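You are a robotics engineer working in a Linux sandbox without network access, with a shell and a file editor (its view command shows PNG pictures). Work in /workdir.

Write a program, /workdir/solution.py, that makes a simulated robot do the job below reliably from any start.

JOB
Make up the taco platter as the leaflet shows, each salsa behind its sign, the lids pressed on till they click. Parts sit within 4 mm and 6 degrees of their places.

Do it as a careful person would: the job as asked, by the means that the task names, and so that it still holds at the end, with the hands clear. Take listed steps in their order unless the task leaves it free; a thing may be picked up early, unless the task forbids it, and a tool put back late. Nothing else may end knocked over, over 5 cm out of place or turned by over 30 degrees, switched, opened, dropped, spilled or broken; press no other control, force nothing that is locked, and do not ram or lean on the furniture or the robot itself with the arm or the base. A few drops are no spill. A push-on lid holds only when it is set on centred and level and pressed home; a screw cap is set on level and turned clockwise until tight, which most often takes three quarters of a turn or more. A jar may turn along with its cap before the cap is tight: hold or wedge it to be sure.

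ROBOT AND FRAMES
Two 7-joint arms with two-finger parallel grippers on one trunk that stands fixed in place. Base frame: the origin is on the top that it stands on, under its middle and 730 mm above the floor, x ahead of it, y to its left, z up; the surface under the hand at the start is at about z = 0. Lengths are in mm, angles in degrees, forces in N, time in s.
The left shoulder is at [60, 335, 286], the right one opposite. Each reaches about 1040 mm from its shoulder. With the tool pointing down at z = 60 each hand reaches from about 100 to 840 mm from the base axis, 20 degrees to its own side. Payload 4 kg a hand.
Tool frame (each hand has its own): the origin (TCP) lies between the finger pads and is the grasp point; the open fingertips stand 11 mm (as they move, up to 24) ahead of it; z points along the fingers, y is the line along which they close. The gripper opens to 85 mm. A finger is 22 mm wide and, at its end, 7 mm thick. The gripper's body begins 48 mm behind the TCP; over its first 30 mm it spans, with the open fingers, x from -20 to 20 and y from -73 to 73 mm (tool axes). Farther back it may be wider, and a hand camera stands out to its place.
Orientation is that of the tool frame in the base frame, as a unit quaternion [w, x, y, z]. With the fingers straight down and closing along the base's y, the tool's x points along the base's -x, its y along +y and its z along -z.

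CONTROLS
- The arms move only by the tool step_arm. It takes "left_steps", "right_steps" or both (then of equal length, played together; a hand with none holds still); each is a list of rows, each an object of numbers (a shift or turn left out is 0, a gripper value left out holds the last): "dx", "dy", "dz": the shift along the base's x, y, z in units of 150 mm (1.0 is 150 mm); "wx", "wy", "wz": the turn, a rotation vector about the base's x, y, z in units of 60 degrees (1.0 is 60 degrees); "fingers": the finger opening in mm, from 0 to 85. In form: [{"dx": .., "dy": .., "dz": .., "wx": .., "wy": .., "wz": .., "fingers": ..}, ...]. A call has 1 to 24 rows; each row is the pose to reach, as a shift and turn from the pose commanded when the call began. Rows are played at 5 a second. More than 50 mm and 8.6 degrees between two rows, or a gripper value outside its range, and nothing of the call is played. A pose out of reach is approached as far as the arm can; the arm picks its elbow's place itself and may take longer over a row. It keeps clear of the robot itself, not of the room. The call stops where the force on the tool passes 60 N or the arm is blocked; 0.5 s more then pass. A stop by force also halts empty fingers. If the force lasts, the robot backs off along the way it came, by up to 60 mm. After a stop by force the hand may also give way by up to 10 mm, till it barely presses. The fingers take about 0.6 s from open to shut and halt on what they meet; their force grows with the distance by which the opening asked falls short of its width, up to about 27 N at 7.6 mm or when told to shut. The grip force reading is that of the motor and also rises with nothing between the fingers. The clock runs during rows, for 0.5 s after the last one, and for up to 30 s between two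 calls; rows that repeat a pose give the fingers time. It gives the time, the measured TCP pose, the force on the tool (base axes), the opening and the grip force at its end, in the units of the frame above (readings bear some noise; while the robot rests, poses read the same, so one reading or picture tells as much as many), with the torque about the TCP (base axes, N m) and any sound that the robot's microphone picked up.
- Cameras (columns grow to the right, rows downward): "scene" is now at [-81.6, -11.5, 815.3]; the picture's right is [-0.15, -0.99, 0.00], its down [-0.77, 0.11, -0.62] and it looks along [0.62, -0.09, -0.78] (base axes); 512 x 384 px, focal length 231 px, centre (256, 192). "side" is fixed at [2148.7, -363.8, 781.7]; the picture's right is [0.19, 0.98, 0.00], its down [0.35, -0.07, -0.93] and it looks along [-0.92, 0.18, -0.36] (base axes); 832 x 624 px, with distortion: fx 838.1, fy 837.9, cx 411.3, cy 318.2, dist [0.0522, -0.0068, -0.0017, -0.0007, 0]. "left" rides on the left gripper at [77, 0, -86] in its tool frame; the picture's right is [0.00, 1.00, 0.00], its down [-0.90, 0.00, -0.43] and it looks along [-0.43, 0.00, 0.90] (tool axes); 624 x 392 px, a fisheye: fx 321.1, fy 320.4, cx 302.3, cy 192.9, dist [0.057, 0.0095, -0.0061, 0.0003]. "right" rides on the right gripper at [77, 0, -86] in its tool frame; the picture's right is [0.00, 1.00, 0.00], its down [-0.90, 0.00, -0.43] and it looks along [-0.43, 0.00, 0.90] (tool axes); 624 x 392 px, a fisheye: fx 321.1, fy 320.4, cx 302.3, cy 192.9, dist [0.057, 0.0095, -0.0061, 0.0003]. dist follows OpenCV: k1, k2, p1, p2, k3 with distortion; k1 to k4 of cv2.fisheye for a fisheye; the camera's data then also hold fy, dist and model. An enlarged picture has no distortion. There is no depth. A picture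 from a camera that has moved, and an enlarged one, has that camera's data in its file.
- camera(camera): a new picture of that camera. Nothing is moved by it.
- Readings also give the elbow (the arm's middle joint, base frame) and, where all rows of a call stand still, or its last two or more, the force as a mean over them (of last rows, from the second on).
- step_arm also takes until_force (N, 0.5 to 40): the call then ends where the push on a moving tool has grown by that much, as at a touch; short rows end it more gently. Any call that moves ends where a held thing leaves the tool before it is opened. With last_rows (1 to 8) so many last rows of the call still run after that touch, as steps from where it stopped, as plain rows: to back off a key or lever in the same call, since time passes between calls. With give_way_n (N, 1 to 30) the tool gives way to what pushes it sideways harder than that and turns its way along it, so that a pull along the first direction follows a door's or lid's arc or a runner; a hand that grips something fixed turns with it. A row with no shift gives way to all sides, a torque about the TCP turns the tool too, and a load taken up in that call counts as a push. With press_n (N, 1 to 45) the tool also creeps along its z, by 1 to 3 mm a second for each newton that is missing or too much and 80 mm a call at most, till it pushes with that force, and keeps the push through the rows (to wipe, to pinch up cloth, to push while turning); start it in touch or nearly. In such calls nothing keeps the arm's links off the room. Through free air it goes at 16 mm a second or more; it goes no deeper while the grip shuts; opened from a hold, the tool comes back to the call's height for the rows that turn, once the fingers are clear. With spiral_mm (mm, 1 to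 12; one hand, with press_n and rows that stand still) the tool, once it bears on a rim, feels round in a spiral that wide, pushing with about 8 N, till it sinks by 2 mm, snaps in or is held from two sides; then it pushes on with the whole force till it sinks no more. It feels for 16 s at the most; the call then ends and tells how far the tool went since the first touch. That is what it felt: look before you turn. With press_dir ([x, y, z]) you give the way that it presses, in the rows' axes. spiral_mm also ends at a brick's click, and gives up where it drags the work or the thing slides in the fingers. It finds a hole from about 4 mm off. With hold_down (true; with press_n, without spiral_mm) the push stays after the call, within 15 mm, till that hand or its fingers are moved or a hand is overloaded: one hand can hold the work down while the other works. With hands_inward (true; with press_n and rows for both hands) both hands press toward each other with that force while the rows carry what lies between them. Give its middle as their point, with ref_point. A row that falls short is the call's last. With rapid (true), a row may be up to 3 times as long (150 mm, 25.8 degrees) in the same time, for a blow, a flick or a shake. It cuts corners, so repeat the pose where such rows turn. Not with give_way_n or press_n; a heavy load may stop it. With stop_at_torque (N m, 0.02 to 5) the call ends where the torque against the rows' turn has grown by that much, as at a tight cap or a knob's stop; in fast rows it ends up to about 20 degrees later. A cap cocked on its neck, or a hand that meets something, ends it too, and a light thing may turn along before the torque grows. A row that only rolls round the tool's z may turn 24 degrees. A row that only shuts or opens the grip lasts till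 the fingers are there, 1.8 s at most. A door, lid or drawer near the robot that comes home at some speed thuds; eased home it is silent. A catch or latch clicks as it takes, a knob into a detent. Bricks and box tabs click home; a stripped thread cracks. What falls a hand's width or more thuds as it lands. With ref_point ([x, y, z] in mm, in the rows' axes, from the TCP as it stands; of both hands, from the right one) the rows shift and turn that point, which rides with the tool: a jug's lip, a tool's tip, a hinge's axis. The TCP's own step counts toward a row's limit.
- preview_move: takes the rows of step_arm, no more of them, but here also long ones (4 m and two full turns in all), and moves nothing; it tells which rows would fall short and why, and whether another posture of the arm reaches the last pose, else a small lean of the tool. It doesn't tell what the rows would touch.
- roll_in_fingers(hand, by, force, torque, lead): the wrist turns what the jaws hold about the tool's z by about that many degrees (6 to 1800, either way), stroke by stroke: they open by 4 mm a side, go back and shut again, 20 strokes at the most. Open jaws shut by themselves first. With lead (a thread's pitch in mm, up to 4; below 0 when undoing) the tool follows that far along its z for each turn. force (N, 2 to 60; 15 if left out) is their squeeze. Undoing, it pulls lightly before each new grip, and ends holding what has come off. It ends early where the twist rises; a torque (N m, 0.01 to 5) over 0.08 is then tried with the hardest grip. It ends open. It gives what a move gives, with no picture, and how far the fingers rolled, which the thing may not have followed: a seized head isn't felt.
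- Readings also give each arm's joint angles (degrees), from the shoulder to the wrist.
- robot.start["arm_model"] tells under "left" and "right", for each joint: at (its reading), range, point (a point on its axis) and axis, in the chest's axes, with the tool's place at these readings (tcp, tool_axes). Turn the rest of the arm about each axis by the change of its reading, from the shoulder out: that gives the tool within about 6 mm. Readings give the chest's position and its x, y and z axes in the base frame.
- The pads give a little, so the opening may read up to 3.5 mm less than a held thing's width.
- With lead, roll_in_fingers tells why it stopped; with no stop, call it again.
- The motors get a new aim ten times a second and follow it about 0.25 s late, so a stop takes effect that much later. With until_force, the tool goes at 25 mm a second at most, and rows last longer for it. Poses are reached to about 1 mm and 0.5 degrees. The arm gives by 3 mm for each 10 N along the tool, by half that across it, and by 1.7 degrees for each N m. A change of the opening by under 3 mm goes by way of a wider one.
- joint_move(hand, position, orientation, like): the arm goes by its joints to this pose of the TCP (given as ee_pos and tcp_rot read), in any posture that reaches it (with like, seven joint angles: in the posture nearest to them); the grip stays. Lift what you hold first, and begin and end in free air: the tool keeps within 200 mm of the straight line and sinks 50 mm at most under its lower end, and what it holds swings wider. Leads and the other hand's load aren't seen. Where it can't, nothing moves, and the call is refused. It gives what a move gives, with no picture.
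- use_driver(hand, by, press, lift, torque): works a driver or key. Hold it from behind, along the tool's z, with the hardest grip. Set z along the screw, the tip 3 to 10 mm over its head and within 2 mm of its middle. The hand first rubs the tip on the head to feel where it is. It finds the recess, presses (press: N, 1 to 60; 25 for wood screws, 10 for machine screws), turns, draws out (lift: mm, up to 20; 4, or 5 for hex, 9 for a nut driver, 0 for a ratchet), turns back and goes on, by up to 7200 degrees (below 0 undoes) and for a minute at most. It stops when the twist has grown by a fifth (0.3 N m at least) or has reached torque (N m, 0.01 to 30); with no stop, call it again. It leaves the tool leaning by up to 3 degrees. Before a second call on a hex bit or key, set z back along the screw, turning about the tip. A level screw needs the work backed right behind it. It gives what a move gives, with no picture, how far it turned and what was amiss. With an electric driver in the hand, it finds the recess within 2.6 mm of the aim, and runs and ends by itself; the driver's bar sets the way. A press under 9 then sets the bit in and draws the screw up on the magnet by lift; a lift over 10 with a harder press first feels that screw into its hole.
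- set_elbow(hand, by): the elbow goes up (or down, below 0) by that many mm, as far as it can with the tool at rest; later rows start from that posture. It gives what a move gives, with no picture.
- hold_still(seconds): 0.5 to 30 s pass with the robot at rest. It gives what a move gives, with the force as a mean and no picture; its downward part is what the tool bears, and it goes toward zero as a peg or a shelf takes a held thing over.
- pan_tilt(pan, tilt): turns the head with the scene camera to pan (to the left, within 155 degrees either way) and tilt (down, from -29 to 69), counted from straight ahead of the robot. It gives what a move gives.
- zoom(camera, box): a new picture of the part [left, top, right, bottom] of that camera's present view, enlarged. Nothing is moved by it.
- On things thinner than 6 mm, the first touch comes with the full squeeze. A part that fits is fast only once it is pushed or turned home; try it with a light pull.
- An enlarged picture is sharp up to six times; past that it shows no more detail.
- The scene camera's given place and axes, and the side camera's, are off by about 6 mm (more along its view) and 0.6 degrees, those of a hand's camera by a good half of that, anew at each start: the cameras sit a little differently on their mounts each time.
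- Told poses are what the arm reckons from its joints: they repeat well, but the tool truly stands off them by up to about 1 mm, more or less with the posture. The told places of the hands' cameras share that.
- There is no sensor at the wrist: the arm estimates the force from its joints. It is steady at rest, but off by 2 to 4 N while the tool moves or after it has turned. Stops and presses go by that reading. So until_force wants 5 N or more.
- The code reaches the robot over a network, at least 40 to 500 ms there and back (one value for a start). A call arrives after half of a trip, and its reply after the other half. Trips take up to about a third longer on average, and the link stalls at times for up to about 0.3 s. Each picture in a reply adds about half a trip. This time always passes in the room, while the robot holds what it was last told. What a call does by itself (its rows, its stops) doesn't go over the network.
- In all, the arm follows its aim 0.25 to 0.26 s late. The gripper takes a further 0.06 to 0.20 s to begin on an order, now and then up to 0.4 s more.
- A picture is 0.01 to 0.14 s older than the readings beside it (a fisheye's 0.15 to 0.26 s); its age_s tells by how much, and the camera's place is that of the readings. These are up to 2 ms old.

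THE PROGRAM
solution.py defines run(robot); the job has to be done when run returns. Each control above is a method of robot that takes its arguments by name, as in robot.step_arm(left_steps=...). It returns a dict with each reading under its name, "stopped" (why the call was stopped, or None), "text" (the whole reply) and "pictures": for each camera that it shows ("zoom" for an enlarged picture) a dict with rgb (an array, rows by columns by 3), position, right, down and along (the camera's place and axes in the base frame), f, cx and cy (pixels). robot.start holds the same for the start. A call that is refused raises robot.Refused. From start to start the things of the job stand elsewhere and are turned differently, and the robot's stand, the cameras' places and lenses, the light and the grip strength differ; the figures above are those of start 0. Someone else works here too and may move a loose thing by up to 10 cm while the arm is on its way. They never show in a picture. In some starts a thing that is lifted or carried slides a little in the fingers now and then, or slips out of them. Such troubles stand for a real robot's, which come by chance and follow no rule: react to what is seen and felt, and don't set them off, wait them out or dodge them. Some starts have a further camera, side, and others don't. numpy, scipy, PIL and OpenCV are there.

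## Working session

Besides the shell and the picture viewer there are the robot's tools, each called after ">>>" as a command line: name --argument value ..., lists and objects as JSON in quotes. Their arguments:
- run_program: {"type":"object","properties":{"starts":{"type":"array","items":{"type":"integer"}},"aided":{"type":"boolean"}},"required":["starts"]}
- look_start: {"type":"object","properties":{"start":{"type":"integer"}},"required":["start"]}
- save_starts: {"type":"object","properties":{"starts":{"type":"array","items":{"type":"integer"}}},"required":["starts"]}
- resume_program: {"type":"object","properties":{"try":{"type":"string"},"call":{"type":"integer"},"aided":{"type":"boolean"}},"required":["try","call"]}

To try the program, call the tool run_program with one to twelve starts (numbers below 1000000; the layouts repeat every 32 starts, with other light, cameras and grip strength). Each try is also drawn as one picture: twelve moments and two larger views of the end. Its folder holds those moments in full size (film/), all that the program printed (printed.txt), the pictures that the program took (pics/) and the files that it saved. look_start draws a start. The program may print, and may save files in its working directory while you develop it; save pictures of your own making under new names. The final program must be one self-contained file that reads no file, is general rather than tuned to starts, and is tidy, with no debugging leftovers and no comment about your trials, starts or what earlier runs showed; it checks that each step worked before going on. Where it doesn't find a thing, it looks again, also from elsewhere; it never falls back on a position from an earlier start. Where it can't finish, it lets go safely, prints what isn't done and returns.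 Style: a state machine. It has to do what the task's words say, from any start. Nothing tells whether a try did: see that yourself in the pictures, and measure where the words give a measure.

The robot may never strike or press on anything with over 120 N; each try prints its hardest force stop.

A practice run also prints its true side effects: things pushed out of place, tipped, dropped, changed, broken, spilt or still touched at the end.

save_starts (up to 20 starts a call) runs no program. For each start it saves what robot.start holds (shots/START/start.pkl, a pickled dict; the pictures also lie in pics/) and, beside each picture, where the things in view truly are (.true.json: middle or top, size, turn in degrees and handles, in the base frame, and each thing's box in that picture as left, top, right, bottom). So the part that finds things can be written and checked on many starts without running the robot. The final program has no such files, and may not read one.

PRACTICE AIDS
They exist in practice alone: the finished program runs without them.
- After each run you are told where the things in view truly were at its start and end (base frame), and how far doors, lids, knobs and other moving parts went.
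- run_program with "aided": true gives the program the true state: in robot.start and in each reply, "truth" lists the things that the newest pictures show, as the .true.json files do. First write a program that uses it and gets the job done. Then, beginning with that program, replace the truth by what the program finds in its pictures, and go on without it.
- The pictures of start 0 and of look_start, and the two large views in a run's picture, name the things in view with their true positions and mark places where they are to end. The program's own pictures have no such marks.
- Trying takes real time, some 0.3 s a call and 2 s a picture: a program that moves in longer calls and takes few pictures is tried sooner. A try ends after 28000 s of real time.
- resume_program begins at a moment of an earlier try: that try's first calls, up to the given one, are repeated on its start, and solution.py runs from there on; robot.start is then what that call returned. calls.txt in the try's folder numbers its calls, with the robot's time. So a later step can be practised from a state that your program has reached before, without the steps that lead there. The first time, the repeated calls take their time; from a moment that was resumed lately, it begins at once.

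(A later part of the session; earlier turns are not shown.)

```bash
cd /workdir && cat src/a_geom.py src/b_vision.py && cat lk.py
```

```text
import collections
import contextlib
import copy
import enum
import functools
import heapq
import itertools

import cv2
import numpy as np
from scipy.optimize import linear_sum_assignment
from scipy.spatial import ConvexHull, QhullError
from scipy.spatial.transform import Rotation

X, Y, Z = np.eye(3)


# ---------------------------------------------------------------- rigid frames

def frame(position=(0, 0, 0), rotation=None):
    matrix = np.eye(4)
    matrix[:3, 3] = position
    if rotation is not None:
        matrix[:3, :3] = rotation
    return matrix


def turn(axis, degrees):
    return Rotation.from_rotvec(np.asarray(axis, float) * degrees, degrees=True).as_matrix()


def turn_between(a, b):
    """The smallest rotation that takes direction a to direction b."""
    return turn(unit(np.cross(unit(a), unit(b))), angle_between(a, b))


def nudge(six):
    """A frame from a shift in mm and a rotation vector in degrees."""
    return frame(six[:3], turn(six[3:6], 1.0))


def rotation_vector(rotation):
    return Rotation.from_matrix(rotation).as_rotvec(degrees=True)


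def step_between(a, b):
    """The shift and the turn, along the base's axes, that take one frame to another."""
    return np.r_[b[:3, 3] - a[:3, 3], rotation_vector(b[:3, :3] @ a[:3, :3].T)]


def stepped(matrix, step):
    return frame(matrix[:3, 3] + step[:3], turn(step[3:], 1.0) @ matrix[:3, :3])


def inverse(matrix):
    rotation = matrix[:3, :3].T
    return frame(-rotation @ matrix[:3, 3], rotation)


def carry(matrix, points):
    return np.asarray(points, float) @ matrix[:3, :3].T + matrix[:3, 3]


def shifted(matrix, shift):
    return frame(matrix[:3, 3] + shift, matrix[:3, :3])


def unit(vector):
    vector = np.asarray(vector, float)
    return vector / (np.linalg.norm(vector, axis=-1, keepdims=True) + 1e-12)


def azimuth(vector):
    return float(np.degrees(np.arctan2(vector[1], vector[0])))


def angle_between(a, b):
    return float(np.degrees(np.arccos(np.clip(unit(a) @ unit(b), -1, 1))))


def angle_apart(a, b):
    return float(np.linalg.norm(rotation_vector(a[:3, :3] @ b[:3, :3].T)))


def wrapped(degrees, period=360.0):
    return (degrees + period / 2) % period - period / 2


def spin(degrees):
    return frame(rotation=turn(Z, degrees))


def heading(degrees):
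    return turn(Z, degrees) @ X


# ---------------------------------------------------------------- pictures and edge models

class Shot:
    """One picture with its camera. `mount` corrects the camera's told place."""

    def __init__(self, picture, mount=None, gains=1.0):
        self.rgb = np.asarray(picture["rgb"], np.float32) * np.float32(gains)
        self.ceiling = 240 * np.float32(gains)
        axes = np.column_stack([picture["right"], picture["down"], picture["along"]])
        self.told = frame(picture["position"], Rotation.from_matrix(axes).as_matrix())
        self.mount = np.eye(4) if mount is None else mount
        self.focal = np.array([picture["f"], picture.get("fy", picture["f"])], float)
        self.centre = np.array([picture["cx"], picture["cy"]], float) - 0.5
        self.fisheye = np.array(picture["dist"], float) if picture.get("model") == "fisheye" else None
        self.size = np.array(self.rgb.shape[1::-1])
        self.blinds = []
        self._blurred = {}

    @property
    def camera(self):
        return self.told @ self.mount

    def pixels(self, local):
        """Pixels of points given in the camera's own frame."""
        if self.fisheye is None:
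            flat = local[..., :2] / np.maximum(local[..., 2:], 1.0)
        else:
            radius = np.hypot(local[..., 0], local[..., 1]) + 1e-9
            theta = np.arctan2(radius, local[..., 2])
            theta = theta * np.polyval(np.r_[self.fisheye[::-1], 1.0], np.minimum(theta, 1.3) ** 2)
            flat = local[..., :2] * (theta / radius)[..., None]
        return flat * self.focal + self.centre

    def project(self, points):
        return self.pixels(carry(inverse(self.camera), points))

    def rays(self, pixels):
        flat = (np.asarray(pixels, float) - self.centre) / self.focal
        if self.fisheye is not None:
            bent = np.linalg.norm(flat, axis=-1, keepdims=True) + 1e-9
            theta = bent
            for _ in range(6):
                theta = bent / np.polyval(np.r_[self.fisheye[::-1], 1.0], theta ** 2)
            flat = flat * np.tan(theta) / bent
        local = np.concatenate([flat, np.ones_like(flat[..., :1])], -1)
        return unit(local) @ self.camera[:3, :3].T

    def on_level(self, pixels, height):
        rays, eye = self.rays(pixels), self.camera[:3, 3]
        return eye + rays * ((height - eye[2]) / np.minimum(rays[..., 2:], -1e-3))

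    def burnt(self, rgb):
        """Which of the picture's colours have a channel at the camera's limit."""
        return np.any(rgb >= self.ceiling, axis=-1)

    def holds(self, pixels, margin=3):
        return np.all((pixels >= margin) & (pixels <= self.size - 1 - margin), axis=-1)

    def sample(self, pixels, blur=0.0):
        blur = 0.0 if blur < 0.5 else 2.0 ** (round(2 * np.log2(blur)) / 2)
        if blur not in self._blurred:
            self._blurred[blur] = cv2.GaussianBlur(self.rgb, (0, 0), blur) if blur else self.rgb
        grid = np.asarray(pixels, np.float32).reshape(len(pixels), -1, 2)
        colours = cv2.remap(self._blurred[blur], grid, None, cv2.INTER_LINEAR, borderMode=cv2.BORDER_REPLICATE)
        return colours.reshape(pixels.shape[:-1] + (3,))


def hidden_by(planes, eye, points, slack=0.3):
    """Which points lie behind a convex solid, given as outward planes, as seen from the eye."""
    at_eye = planes[:, :3] @ eye + planes[:, 3] + slack
    slope = (points - eye) @ planes[:, :3].T
    crossing = -at_eye / np.where(np.abs(slope) < 1e-9, 1e-9, slope)
    enter = np.where(slope < 0, crossing, 0.0).max(axis=1)
    leave = np.where(slope >= 0, crossing, 1.0).min(axis=1)
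    return enter < leave


def hull_planes(points):
    return np.unique(ConvexHull(points).equations.round(5), axis=0)


EITHER, BOTH, ONE = range(3)
ARM_PLAY = 0.9


class Outline:
    """Points on the edges of a rigid thing, each with the two faces that meet there.

    A `tint` is a colour weighting that is greater on the `inward` side of the edge; without one any
    contrast counts. An edge shows while EITHER face is toward the eye, or as its `rule` says: while
    BOTH are, or just ONE as on a silhouette. It can be counted on only while the line of sight is at
    least `faint` degrees off the thing's z.
    """
    FIELDS = ("point", "along", "face_a", "face_b", "inward", "tint", "rule", "faint")

    def __init__(self):
        for name in self.FIELDS:
            setattr(self, name, np.zeros((0, 3)))
        self.solids, self.patches, self.origin = [], [], np.eye(4)

    def add(self, point, along, face_a=Z, face_b=None, inward=0.0, tint=0.0, rule=EITHER, faint=0.0):
        face_b = face_a if face_b is None else face_b
        for name, value in zip(self.FIELDS, (point, unit(along), face_a, face_b, inward, tint, rule, faint)):
            setattr(self, name, np.vstack([getattr(self, name), np.broadcast_to(value, np.shape(point))]))

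    def line(self, start, end, count, *faces, **looks):
        start, end = np.array(start, float), np.array(end, float)
        steps = (np.arange(count)[:, None] + 0.75) / (count + 0.5)
        self.add(start + steps * (end - start), end - start, *faces, **looks)

    def circle(self, centre, radius, count, face=Z, wall=None, inward=(-1, 0), **looks):
        """A level circle; `wall`, the normal of the second face at it, and `inward` are (radial, upward)."""
        out = spokes(count)
        wall = None if wall is None else wall[0] * out + wall[1] * Z
        self.add(centre + radius * out, np.cross(Z, out), face, wall, inward[0] * out + inward[1] * Z, **looks)

    def lathe(self, profile, centre=(0, 0, 0), sides=48, **looks):
        """The silhouette of a body of revolution; the profile runs upward as (radius, height)."""
        out, half = spokes(sides), 180.0 / sides
        for (r0, z0), (r1, z1) in zip(profile, profile[1:]):
            normal = unit((z1 - z0) * out - (r1 - r0) * Z)
            self.add(centre + (r0 + r1) / 2 * out + (z0 + z1) / 2 * Z, (r1 - r0) * out + (z1 - z0) * Z,
                     normal @ turn(Z, half), normal @ turn(Z, -half), inward=-normal, rule=ONE, **looks)

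    def girdles(self, profile, **looks):
        """The silhouette of a body of revolution where it runs along the lower corners of the profile."""
        out = spokes(40)
        faces = [unit((z1 - z0) * out - (r1 - r0) * Z) for (r0, z0), (r1, z1) in zip(profile, profile[1:])]
        for (radius, height), below, above in zip(profile, [-Z] + faces, faces):
            self.add(radius * out + height * Z, np.cross(Z, out), below, above, inward=-unit(below + above), rule=ONE, **looks)

    def solid(self, corners):
        self.solids.append(hull_planes(np.array(corners, float)))

    def patch(self, points, face, colour):
        """Points of a face that should show in the named colour: the shorter its normal, the more squarely it must be seen.

        A normal of zero shows from all sides.
        """
        self.patches.append((np.array(points, float), np.array(face, float), colour))

    def coloured(self, eye):
        """The points of each patch that face an eye given in the thing's own frame, with their colour."""
        return [(points[unit(eye - points) @ face >= 0.15 * face.any()], colour) for points, face, colour in self.patches]

    def move(self, matrix):
        self.point, self.origin = carry(matrix, self.point), matrix
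        for name in ("along", "face_a", "face_b", "inward"):
            setattr(self, name, getattr(self, name) @ matrix[:3, :3].T)
        self.solids = [planes @ inverse(matrix) for planes in self.solids]
        self.patches = [(carry(matrix, points), matrix[:3, :3] @ face, colour) for points, face, colour in self.patches]

    def squashed(self, factor):
        """The same outline, narrower along y."""
        shape = copy.copy(self)
        shape.point = self.point * (1, factor, 1)
        return shape

    def distinct(self, eye, index):
        return abs(unit(eye - self.origin[:3, 3]) @ self.origin[:3, 2]) <= np.cos(np.radians(self.faint[index, 0]))

    def showing(self, eye):
        """Indices of the edge points that face an eye given in the thing's own frame."""
        sight = unit(eye - self.point)
        a, b = np.sum(sight * self.face_a, 1), np.sum(sight * self.face_b, 1)
        shown = np.choose(self.rule[:, 0].astype(int), (np.maximum(a, b) > 0.08, np.minimum(a, b) > 0, a * b < 0))
        shown &= np.abs(np.sum(sight * self.along, 1)) < 0.96
        index = np.flatnonzero(shown)
        for planes in self.solids:
            index = index[~hidden_by(planes, eye, self.point[index])]
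        return index


def spokes(count):
    angles = (np.arange(count) + 0.5) * 2 * np.pi / count
    return np.column_stack([np.cos(angles), np.sin(angles), np.zeros(count)])


def find_edges(shot, outline, pose, reach):
    """Looks across each visible edge point, `reach` mm either way, for the edge in the picture.

    Returns the points' indices, the pixels found, the normals scaled from pixels to mm, and the
    contrast at each.
    """
    camera = shot.camera
    index = outline.showing(carry(inverse(pose), camera[:3, 3]))
    world = carry(pose, outline.point[index])
    keep = unblocked(shot, world)
    index, world = index[keep], world[keep]
    if len(index) == 0:
        return index, np.zeros((0, 2)), np.zeros((0, 2)), np.zeros(0)
    rotation = pose[:3, :3].T
    pixels = shot.project(world)
    tangent = unit(shot.project(world + 0.1 * outline.along[index] @ rotation) - pixels)
    normal = tangent @ np.array([[0, 1.0], [-1.0, 0]])
    inward = shot.project(world + 0.1 * outline.inward[index] @ rotation) - pixels
    normal *= np.where(np.sum(inward * normal, 1) < 0, -1.0, 1.0)[:, None]
    across = unit(np.cross(world - camera[:3, 3], outline.along[index] @ rotation))
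    scale = np.abs(np.sum((shot.project(world + 0.1 * across) - pixels) * normal, 1)) * 10 + 1e-3
    step = max(0.7, reach * np.median(scale) / 12)
    offsets = np.arange(-15, 16) * step
    grid = (pixels[:, None, None] + offsets[:, None, None] * normal[:, None, None]
            + np.arange(-2, 3)[:, None] * max(step, 1.3) * tangent[:, None, None])
    profile = shot.sample(grid, max(0.6 * step, 0.7)).mean(axis=2)
    lag = 2 if step < 1.0 else 1
    slope = (profile[:, 2 + lag:29 + lag] - profile[:, 2 - lag:29 - lag]) * (3.0 / (2 * lag * min(step, 1.5)))
    tint = outline.tint[index]
    contrast = np.where(np.any(tint != 0, axis=1)[:, None], np.einsum("nlc,nc->nl", slope, tint),
                        np.linalg.norm(slope, axis=2) / np.sqrt(3))
    middle = contrast[:, 1:-1]
    peak = (middle >= contrast[:, :-2]) & (middle > contrast[:, 2:]) & (middle > 0)
    distance = offsets[3:-3] / np.maximum(reach * scale, 2.5)[:, None]
    merit = np.sqrt(np.maximum(middle, 0)) * peak * np.exp(-distance ** 2)
    best = np.argmax(merit, axis=1) + 1
    rows = np.arange(len(index))
    before, at, after = (contrast[rows, best + k] for k in (-1, 0, 1))
    fraction = np.clip(0.5 * (after - before) / np.maximum(2 * at - before - after, 1e-6), -0.5, 0.5)
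    found = pixels + normal * (offsets[best + 2] + fraction * step)[:, None]
    return index, found, normal / scale[:, None], np.where(merit.max(axis=1) > 0, at, 0.0)


def unblocked(shot, points):
    """Which points of the room are inside the picture and not behind anything known."""
    free = shot.holds(shot.project(points), 5)
    for planes in shot.blinds:
        free &= ~hidden_by(planes, shot.camera[:3, 3], points)
    return free


def fit(outline, shots, start, spread, reaches, axes=np.eye(3), mount_spread=()):
    """Refines a pose until the outline lies on the pictures' edges.

    `spread` is how far it may stray from `start`: three shifts and three turns along `axes`. With a
    `mount_spread` the camera mount that the shots share is refined as well. The arm stands a little
    off its reading in each posture, so all shots but the last may see the thing slightly shifted.
    """
    sigma = np.array([*spread, *mount_spread] + [ARM_PLAY] * 2 * (len(shots) - 1), float)
    first_mount, first_play = shots[0].mount.copy(), 6 + len(mount_spread)

    def poses_of(values):
        pose = frame(start[:3, 3] + axes @ values[:3], turn(axes @ values[3:6], 1.0) @ start[:3, :3])
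        return [shifted(pose, (x, y, 0)) for x, y in values[first_play:].reshape(-1, 2)] + [pose]

    def mount_of(values):
        return first_mount @ nudge(values[6:12])

    def gaps(values, matches):
        parts = []
        for shot, pose, (index, found, normal, _) in zip(shots, poses_of(values), matches):
            camera = shot.told @ mount_of(values) if mount_spread else shot.camera
            parts.append(np.sum((shot.pixels(carry(inverse(camera) @ pose, outline.point[index])) - found) * normal, 1))
        return np.concatenate(parts)

    values = np.zeros(len(sigma))
    for reach in reaches:
        matches = [find_edges(shot, outline, pose, reach) for shot, pose in zip(shots, poses_of(values))]
        contrast = np.concatenate([match[3] for match in matches])
        if len(contrast) < 8:
            break
        gap = gaps(values, matches)
        slopes = np.column_stack([(gaps(values + 0.02 * unit_step, matches) - gap) / 0.02
                                  for unit_step in np.eye(len(sigma))])
        cut = max(0.3, 0.4 * reach)
        change = np.zeros(len(sigma))
        for round_ in range(7):
            wide = cut * (2.0 if round_ < 2 else 1.0)
            weight = contrast ** 2 / (contrast ** 2 + 64) / (1 + ((gap + slopes @ change) / wide) ** 2) ** 2
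            weight /= (2 * cut) ** 2
            change = -np.linalg.solve(slopes.T @ (slopes * weight[:, None]) + np.diag(sigma ** -2),
                                      slopes.T @ (weight * gap) + values / sigma ** 2)
        values = values + change
        if mount_spread:
            shots[0].mount[:] = mount_of(values)
    return poses_of(values)[-1]


def edge_support(outline, shots, pose):
    """The share of the visible edge points that lie on an edge in the pictures, and their number.

    Edges of each direction weigh about the same, so that one long line does not make a match.
    Overexposed faces bleed over their edges, which are therefore allowed more play.
    """
    hits, weights = [], []
    poses = [fit(outline, [shot], pose, (ARM_PLAY, ARM_PLAY, 0.01, 0.01, 0.01, 0.01), (3, 2, 1.2)) for shot in shots[:-1]] + [pose]
    for shot, pose in zip(shots, poses):
        matches = find_edges(shot, outline, pose, 1.5)
        sure = outline.distinct(carry(inverse(pose), shot.camera[:3, 3]), matches[0])
        index, found, normal, contrast = (part[sure] for part in matches)
        gap = np.abs(np.sum((shot.project(carry(pose, outline.point[index])) - found) * normal, 1))
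        tolerance = np.maximum(0.6, 1.1 * np.linalg.norm(normal, axis=1))
        if len(index):
            beside = found[:, None] + unit(normal)[:, None] * np.array([[-3.0], [3.0]])
            tolerance *= 1 + 0.7 * shot.burnt(shot.sample(beside)).any(axis=1)
        hits.extend(np.exp(-(gap / tolerance) ** 4) * contrast ** 2 / (contrast ** 2 + 36))
        weights.extend(1 / (8 + ((unit(normal) @ unit(normal).T) ** 8).sum(1)))
    return (float(np.average(hits, weights=weights)) if hits else 0.0), len(hits)


# Each colour as boxes of hue (degrees), saturation and value, with the mat's grey at 0.5.
COLOURS = {
    "red": [((-25, 13), (0.25, 1), (0.1, 3)), ((-25, 10), (0.14, 1), (0.7, 3))],
    "orange": [((17, 42), (0.6, 1), (0.3, 3)), ((22, 38), (0.38, 1), (0.62, 3)), ((15, 34), (0.2, 1), (0.8, 3))],
    "green": [((77, 130), (0.25, 1), (0.1, 3)), ((77, 130), (0.15, 1), (0.65, 3))],
    "white": [((-180, 180), (0, 0.22), (0.58, 3))],
    "glare": [((-180, 180), (0, 0.2), (0.8, 3))],
    "pale": [((-180, 180), (0, 0.3), (0.25, 3))],
    "black": [((-180, 180), (0, 0.3), (0, 0.42))],
    "wood": [((10, 32), (0.2, 0.8), (0.2, 0.85))],
    "lime": [((56, 77), (0.25, 0.75), (0.35, 3))],
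    "shell": [((28, 60), (0.14, 0.6), (0.25, 3))],
    "filling": [((-20, 125), (0.25, 1), (0, 3))],
}


def has_colour(rgb, name):
    hsv = cv2.cvtColor(np.float32(rgb).reshape(1, -1, 3) / 255, cv2.COLOR_RGB2HSV)[0]
    hsv[:, 0] = wrapped(hsv[:, 0])
    inside = [np.all((hsv >= low) & (hsv <= high), axis=1) for low, high in np.array(COLOURS[name]).transpose(0, 2, 1)]
    return np.any(inside, axis=0).reshape(np.shape(rgb)[:-1])


def colour_support(outline, shots, pose):
    """The share of the visible patch points that have their colour, glare counting little; 1 where none shows."""
    hits, weights = [], []
    for shot in shots:
        for points, colour in outline.coloured(carry(inverse(pose), shot.camera[:3, 3])):
            world = carry(pose, points)
            world = world[unblocked(shot, world)] if len(world) else world
            if len(world):
                rgb = shot.sample(shot.project(world), 1.0)
                hit = has_colour(rgb, colour)
                hits.extend(hit)
                weights.extend(np.where(~hit & (has_colour(rgb, "glare") | shot.burnt(rgb)), 0.15, 1.0))
    return float(np.average(hits, weights=weights)) if hits else 1.0


class Plan:
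    """A picture redrawn from straight above on a level, for searching it with an outline."""
    CELL = 3
    BINS = 16

    def __init__(self, shot, centre, half, level):
        self.shot, self.low, self.level, self.eye = shot, centre[:2] - half, level, shot.camera[:3, 3]
        self.cells = np.ceil(np.full(2, 2.0) * half / self.CELL).astype(int)
        x, y = np.meshgrid(*(self.low[k] + np.arange(self.cells[k] * self.CELL) - 1 for k in (0, 1)), indexing="ij")
        pixels = shot.project(np.stack([x, y, np.full_like(x, level)], -1))
        fineness = shot.focal[0] / (self.eye[2] - level)
        self.rgb = cv2.GaussianBlur(shot.sample(pixels, 0.4 * fineness), (0, 0), 0.8)
        self.seen = shot.holds(pixels)
        self._strength = {}

    def strength(self, tint):
        """For each direction of an edge's normal, how clearly each cell holds such an edge."""
        if tint not in self._strength:
            grey = self.rgb @ np.float32(tint if any(tint) else (1 / 3, 1 / 3, 1 / 3))
            gx, gy = (cv2.Sobel(grey, cv2.CV_32F, k, 1 - k) / 8 for k in (0, 1))
            size = np.hypot(gx, gy) + 1e-6
            weight = self.seen * size / (size + 3.0)
            maps = []
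            for direction in spokes(self.BINS) @ turn(Z, 180 / self.BINS):
                match = (gx * np.float32(direction[0]) + gy * np.float32(direction[1])) / size
                maps.append(self.pooled(cv2.pow(np.maximum(match, 0) if any(tint) else np.abs(match), 8) * weight))
            maps = np.array(maps)
            self._strength[tint] = maps - 0.6 * np.roll(maps, self.BINS // 4, axis=0)
        return self._strength[tint]

    def pooled(self, fine):
        return cv2.resize(cv2.dilate(np.float32(fine), np.ones((4, 4), np.uint8)), tuple(self.cells[::-1]),
                          interpolation=cv2.INTER_AREA)

    def evidence(self, cue, point, pad, maps):
        """For each cell, how well a cue shows at a point offset from it: a colour's name, or (tint, direction)."""
        rise = 8 * round(point[2] / 8)
        if cue in COLOURS and cue not in maps:
            maps[cue] = self.pooled(has_colour(self.rgb, cue) & self.seen)
        if (cue, rise) not in maps:
            flat = maps[cue] if cue in COLOURS else self.strength(cue[0])[cue[1]]
            scale = (self.eye[2] - self.level) / (self.eye[2] - self.level - rise)
            nadir = ((self.eye[:2] - self.low) / self.CELL)[::-1]
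            warp = np.column_stack([scale * np.eye(2), nadir * (1 - scale) - pad * scale])
            maps[cue, rise] = cv2.warpAffine(flat, warp, tuple(self.cells[::-1] + 2 * pad),
                                             flags=cv2.INTER_LINEAR | cv2.WARP_INVERSE_MAP)
        i, j = np.round(point[:2] / self.CELL).astype(int) + pad
        return maps[cue, rise][i:i + self.cells[0], j:j + self.cells[1]]

    def scores(self, outline, attitudes):
        """For each cell, the best score of an outline there and the attitude that has it."""
        pad = int(np.linalg.norm(outline.point, axis=1).max() / self.CELL) + 12
        best, choice, maps = np.full(self.cells, -1.0, np.float32), np.zeros(self.cells, int), {}
        for number, attitude in enumerate(attitudes):
            eye = carry(inverse(attitude), 2000 * Z)
            index = outline.showing(eye)
            index = index[outline.distinct(eye, index)]
            index = index[np.linspace(0, len(index) - 1, min(len(index), 110)).astype(int)]
            normals = np.cross(Z, outline.along[index] @ attitude[:3, :3].T)
            normals[np.sum(normals * (outline.inward[index] @ attitude[:3, :3].T), 1) < 0] *= -1
            bins = np.round(np.arctan2(normals[:, 1], normals[:, 0]) * self.BINS / (2 * np.pi)).astype(int) % self.BINS
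            edges = list(zip(zip(map(tuple, outline.tint[index]), bins), carry(attitude, outline.point[index])))
            colours = [(colour, point) for points, colour in outline.coloured(eye) for point in carry(attitude, points)]
            total = sum(self.evidence(cue, point, pad, maps) for cue, point in edges) / len(edges)
            if colours:
                total *= 0.2 + 0.8 * sum(self.evidence(cue, point, pad, maps) for cue, point in colours) / len(colours)
            choice[total > best] = number
            best = np.maximum(best, total)
        return best, choice

    def search(self, outline, attitudes, apart):
        """Yields (score, shot, pose) for the likeliest places of an outline in attitudes that rest on z = 0."""
        best, choice = self.scores(outline, attitudes)
        least = max(0.06, 0.3 * best.max())
        while best.max() > least:
            cell = np.array(np.unravel_index(np.argmax(best), best.shape))
            place = np.r_[self.low + cell * self.CELL, self.level]
            yield best.max(), self.shot, shifted(attitudes[choice[tuple(cell)]], place)
            cv2.circle(best, (int(cell[1]), int(cell[0])), int(apart / self.CELL), -1.0, -1)
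from geofit import *
import functools
np.set_printoptions(suppress=True,precision=2,linewidth=200)
_kk=lambda k:(k.name+('F'+'%d'%k.width*(k.round or k.width==60) if isinstance(k,Fallen) else ''),k.colour)
KINDS={_kk(k):k for k in [k for k,_ in KIT]+FALLEN}
@functools.cache
def index(run):
    looks=sorted(glob.glob(f'{run}/pics/*.look'),key=lambda f:int(f.split('/')[-1][:-5]))
    pics=sorted([f for f in glob.glob(f'{run}/pics/*.png') if 'scene' not in f and 'side' not in f],key=lambda f:int(f.split('/')[-1].split('_')[0]))[-len(looks):]
    return {int(l.split('/')[-1][:-5]):(l,p) for l,p in zip(looks,pics)}
@functools.cache
def cams(run):
    out={}
    def walk(f):
        if isinstance(f,tuple) and f and f[0]=='O' and f[1]=='Hand': out[f[3]['side'][1]]=f[3]['camera_in_tool'][1]
        if isinstance(f,dict): f=list(f.values())
        if isinstance(f,(tuple,list)):
            for v in f: walk(v)
    walk(pickle.load(open(glob.glob(run+'/ck_*.pkl')[0],'rb'))); return out
def shot_of(run,i,blinds=True):
    l,p=index(run)[i]; d=pickle.load(open(l,'rb'))
    s=Shot(loadpic(p),d['mount'],d['gains']); s.tool=d['tool']; s.id=i; s.opening=d['opening']; s.side=d['side']; s.truth=d['truth']
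    assert abs(np.linalg.norm(s.told[:3,3]-s.tool[:3,3])-115.4)<6,(l,p)
    s.told=d['told'] if 'told' in d else s.tool@cams(run)[s.side]
    if blinds: s.blinds=[hull_planes(carry(s.tool,h)) for h in gripper_hulls(s.opening+3.4,1.2)]
    return s
def world_of(run,f):
    k,pose,seat,ids,board,things=pickle.load(open(f,'rb'))
    w=World(board); w.things=[Thing(KINDS[a],p) for a,p in things]; t=Thing(KINDS[k],pose); t.seat=seat; w.things.append(t)
    return w,t,[shot_of(run,i) for i in ids]
def versus(thing,s):
    T=[t for t in s.truth or [] if thing.kind.name in t['name'] and (thing.kind.colour or '') in t['name']]
    if not T: return None
    t=min(T,key=lambda t:np.linalg.norm(np.array(t['centre'])-thing.middle)); p=Thing(thing.kind,thing.pose); p.restore()
    return thing.middle-t['centre'],p.tilt,t['tilt']
```

```bash
cd /workdir && for d in runs/03[4-9]_* runs/04*_*; do [ -f $d/dbg.txt ] && echo "$d $(grep -m1 '^  board' $d/dbg.txt | cut -c8-200)"; done | sed "s/\['red', 'green', 'orange', 'white'\]//; s/array//g" | cut -c1-150; ls runs/043_start19/pics | head -24
```

```text
runs/035_start113  [624.9 -44.1  28. ]  [([-1.1, -3.9,  5.7]), ([-0.7, -1.5, -0.8])] [ 0.05 -0.02  0.  ]
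runs/035_start120  [665.6  25.8  28. ]  [([-0.6,  0.7,  1.1]), ([ 1.1, -2.9,  4.8])] [0.8  0.04 0.  ]
runs/036_start116  [625.8  74.1  28. ]  [([-1.5, -0.2,  2.9]), ([ 0.4, -1.3,  3.1])] [0.55 0.06 0.  ]
runs/036_start121  [565.2 -24.4  28. ]  [([ 1.6, -0.5,  5.5]), ([ 0.7, -1.2,  4.5])] [0.21 0.58 0.  ]
runs/036_start122  [664.8 -25.5  28. ]  [([-0. , -2.9, -2.2]), ([-0.6, -1.4,  0.5])] [-0.78 -0.37  0.  ]
runs/036_start123  [564.  -23.3  28. ]  [([-1.4,  1.6,  3. ]), ([-2.2, -1. ,  4. ])] [-0.55  1.04  0.  ]
runs/036_start127  [679.2 -41.3  28. ]  [([-3.1, -0.2, -9.3]), ([ 1.1, -0.2, -5.9])] [-0.25 -0.38  0.  ]
runs/036_start145  [623.6 -44.8  28. ]  [([-0.4,  1.5,  3.1]), ([-0.8, -4.1,  3.2])] [-1.92  0.46  0.  ]
runs/037_start113  [624.7 -44.1  28. ]  [([-1. , -4. ,  5.6]), ([-0.6, -1.2, -0.8])] [-0.02 -0.14  0.  ]
runs/037_start116  [625.8  74.   28. ]  [([-1.4, -0.2,  2.9]), ([ 0.3, -1.3,  3. ])] [ 0.68 -0.27  0.  ]
runs/037_start120  [665.5  25.8  28. ]  [([-0.6,  0.7,  1. ]), ([ 1.2, -2.8,  4.8])] [ 0.67 -0.01  0.  ]
runs/037_start123  [563.9 -23.6  28. ]  [([-1.8,  1.7,  3.3]), ([-2.4, -1.1,  4. ])] [-0.84  0.58  0.  ]
runs/037_start72  [566.2 -25.8  28. ]  [([-0.4, -2.2,  4.4]), ([-1. , -1.9,  6.8])] [ 0.84 -0.33  0.  ]
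runs/037_start73  [615.5 -24.4  28. ]  [([-1.3, -1.2,  1.6]), ([ 0.4, -2.4, -6.6])] [0.26 0.18 0.  ]
runs/039_start130  [564.3 -25.5  28. ]  [([-1.3, -1.9,  1.5]), ([ 1.3, -1.7, -2.5])] [-0.33 -1.01  0.  ]
runs/039_start133  [572.5 -17.1  28. ]  [([ 1.8,  3.2, -4.7]), ([ 0.4, -1.7,  2.7])] [-0.27 -0.4   0.  ]
runs/039_start136  [565.7 -25.3  28. ]  [([-3.4, -0.8,  3.9]), ([1.5, 1. , 0.9])] [-0.07  0.11  0.  ]
runs/039_start137  [615.3 -25.7  28. ]  [([-0.6, -3.9, -4.9]), ([-0.6, -4.2, -9.4])] [-0.74  0.31  0.  ]
runs/039_start138  [565.1 -75.4  28. ]  [([-2.8, -2.6,  1.7]), ([ 1. , -1.8,  7.3])] [-0.19 -1.12  0.  ]
runs/039_start139  [564.9 -24.   28. ]  [([ 0.1,  4.3, -0.9]), ([-1.7, -4.1, -2.6])] [0.67 1.05 0.  ]
runs/040_start10  [565. -75.  28.]  [([ 4.3, -0.4,  1.1]), ([ 2.8, -0. , -9.1])] [-0.15 -0.71  0.  ]
runs/040_start11  [564.9 -25.2  28. ]  [([ 3. , -1.7,  0.1]), ([4.6, 2.6, 3.2])] [-0.3   0.03  0.  ]
runs/040_start16  [564.4 -24.9  28. ]  [([-0.4,  0.8, -1.3]), ([0.6, 1.4, 0.5])] [-1.15  0.92  0.  ]
runs/040_start5  [572.9 -17.3  28. ]  [([-1.7,  1.6, -0.7]), ([-2. , -0.9,  3.6])] [-0.31 -1.96  0.  ]
runs/040_start6  [614.5 -76.4  28. ]  [([-2.9,  1.3,  4.2]), ([-0.9,  0.6,  1.2])] [-0.27 -1.59  0.  ]
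runs/040_start9  [615.8 -24.6  28. ]  [([-0.2,  1.2, -7.3]), ([ 1.1, -6.2,  1.5])] [-0.17  1.62  0.  ]
runs/041_start13  [665.4 -24.9  28. ]  [([-0.1, -0.7,  0.7]), ([-3.8, -1.1, -5.6])] [-0.11 -0.06  0.  ]
runs/041_start14  [ 664.9 -125.5   28. ]  [([-0.6, -1.8, -4.8]), ([-1. , -3.3, 10.6])] [-0.03  0.06  0.  ]
runs/041_start15  [615.9 -74.   28. ]  [([ 0.3, -2.8,  5.4]), ([ 2.2, -2. ,  1.8])] [0.81 0.53 0.  ]
runs/041_start4  [627.6 -66.7  28. ]  [([ 5.1, -0.3,  4.1]), ([0.2, 1.1, 6.2])] [ 0.12 -0.02  0.  ]
runs/041_start7  [615.8 -74.3  28. ]  [([-2.1, -1.2, -3.5]), ([-0.9, -0.8, -5.7])] [1.23 1.09 0.  ]
runs/041_start8  [565.6 -24.2  28. ]  [([1.5, 0.3, 2.4]), ([-1.9, -1. ,  2.5])] [ 1.03 -0.86  0.  ]
runs/042_start146  [615.6 -25.1  28. ]  [([-3.3, -1.2, -3.6]), ([-2.7,  1.1, -0.9])] [ 0.31 -0.27  0.  ]
runs/042_start147  [615.3 -74.9  28. ]  [([ 2.3,  2.2, -5.6]), ([ 1.8,  3.3, -7.8])] [ 0.45 -0.78  0.  ]
runs/042_start149  [617.2 -77.1  28. ]  [([-1.6, -0.4, -0.1]), ([ 4.2,  0. , -4.7])] [1.1  0.05 0.  ]
runs/042_start150  [615.4  25.2  28. ]  [([ 0.4, -0.4, -3.6]), ([-0.2, -2.5,  5.4])] [ 0.34 -0.2   0.  ]
runs/042_start151  [ 665.  -125.6   28. ]  [([-0.7, -2.3,  0.4]), ([-3.5, -0.1,  2. ])] [ 0.08 -0.89  0.  ]
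runs/042_start152  [665.2  24.6  28. ]  [([ 2. , -0.5,  1.8]), ([-2.6, -4.8, -3.9])] [-0.6  -0.97  0.  ]
runs/043_start17  [623.7 -44.8  28. ]  [([-1.9, -3.4, -0.2]), ([ 0.9, -2.2, -7.3])] [-0.99 -0.47  0.  ]
runs/043_start18  [614.4 -25.3  28. ]  [([-2.1,  4.8,  8.5]), ([ 0.1, -2.3, -3.5])] [-0.29 -0.8   0.  ]
runs/043_start19  [615.5 -74.5  28. ]  [([-3.2, -3.2, -5.6]), ([-0.1, -1.6,  5.3])] [ 2.5  -0.08  0.  ]
runs/043_start21  [616.9 -77.6  28. ]  [([-0.3, -1.6,  1.2]), ([-4.1, -1.6, -4.8])] [-0.11 -1.11  0.  ]
runs/043_start22  [616.   26.2  28. ]  [([-0.1, -1.6,  2.7]), ([-2.7, -0.1, -6. ])] [1.57 0.5  0.  ]
runs/043_start23  [ 665.8 -124.    28. ]  [([-2.6, -2.9,  1. ]), ([-2.4, -1.2,  2.9])] [0.86 0.46 0.  ]
000_left.json
000_left.png
000_right.json
000_right.png
000_scene.json
000_scene.png
000_side.json
000_side.png
009.look
011.look
012_zoom.json
012_zoom.png
014.look
015_zoom.json
015_zoom.png
017.look
019_zoom.json
019_zoom.png
020.look
022.look
023_zoom.json
023_zoom.png
024.look
026.look
```

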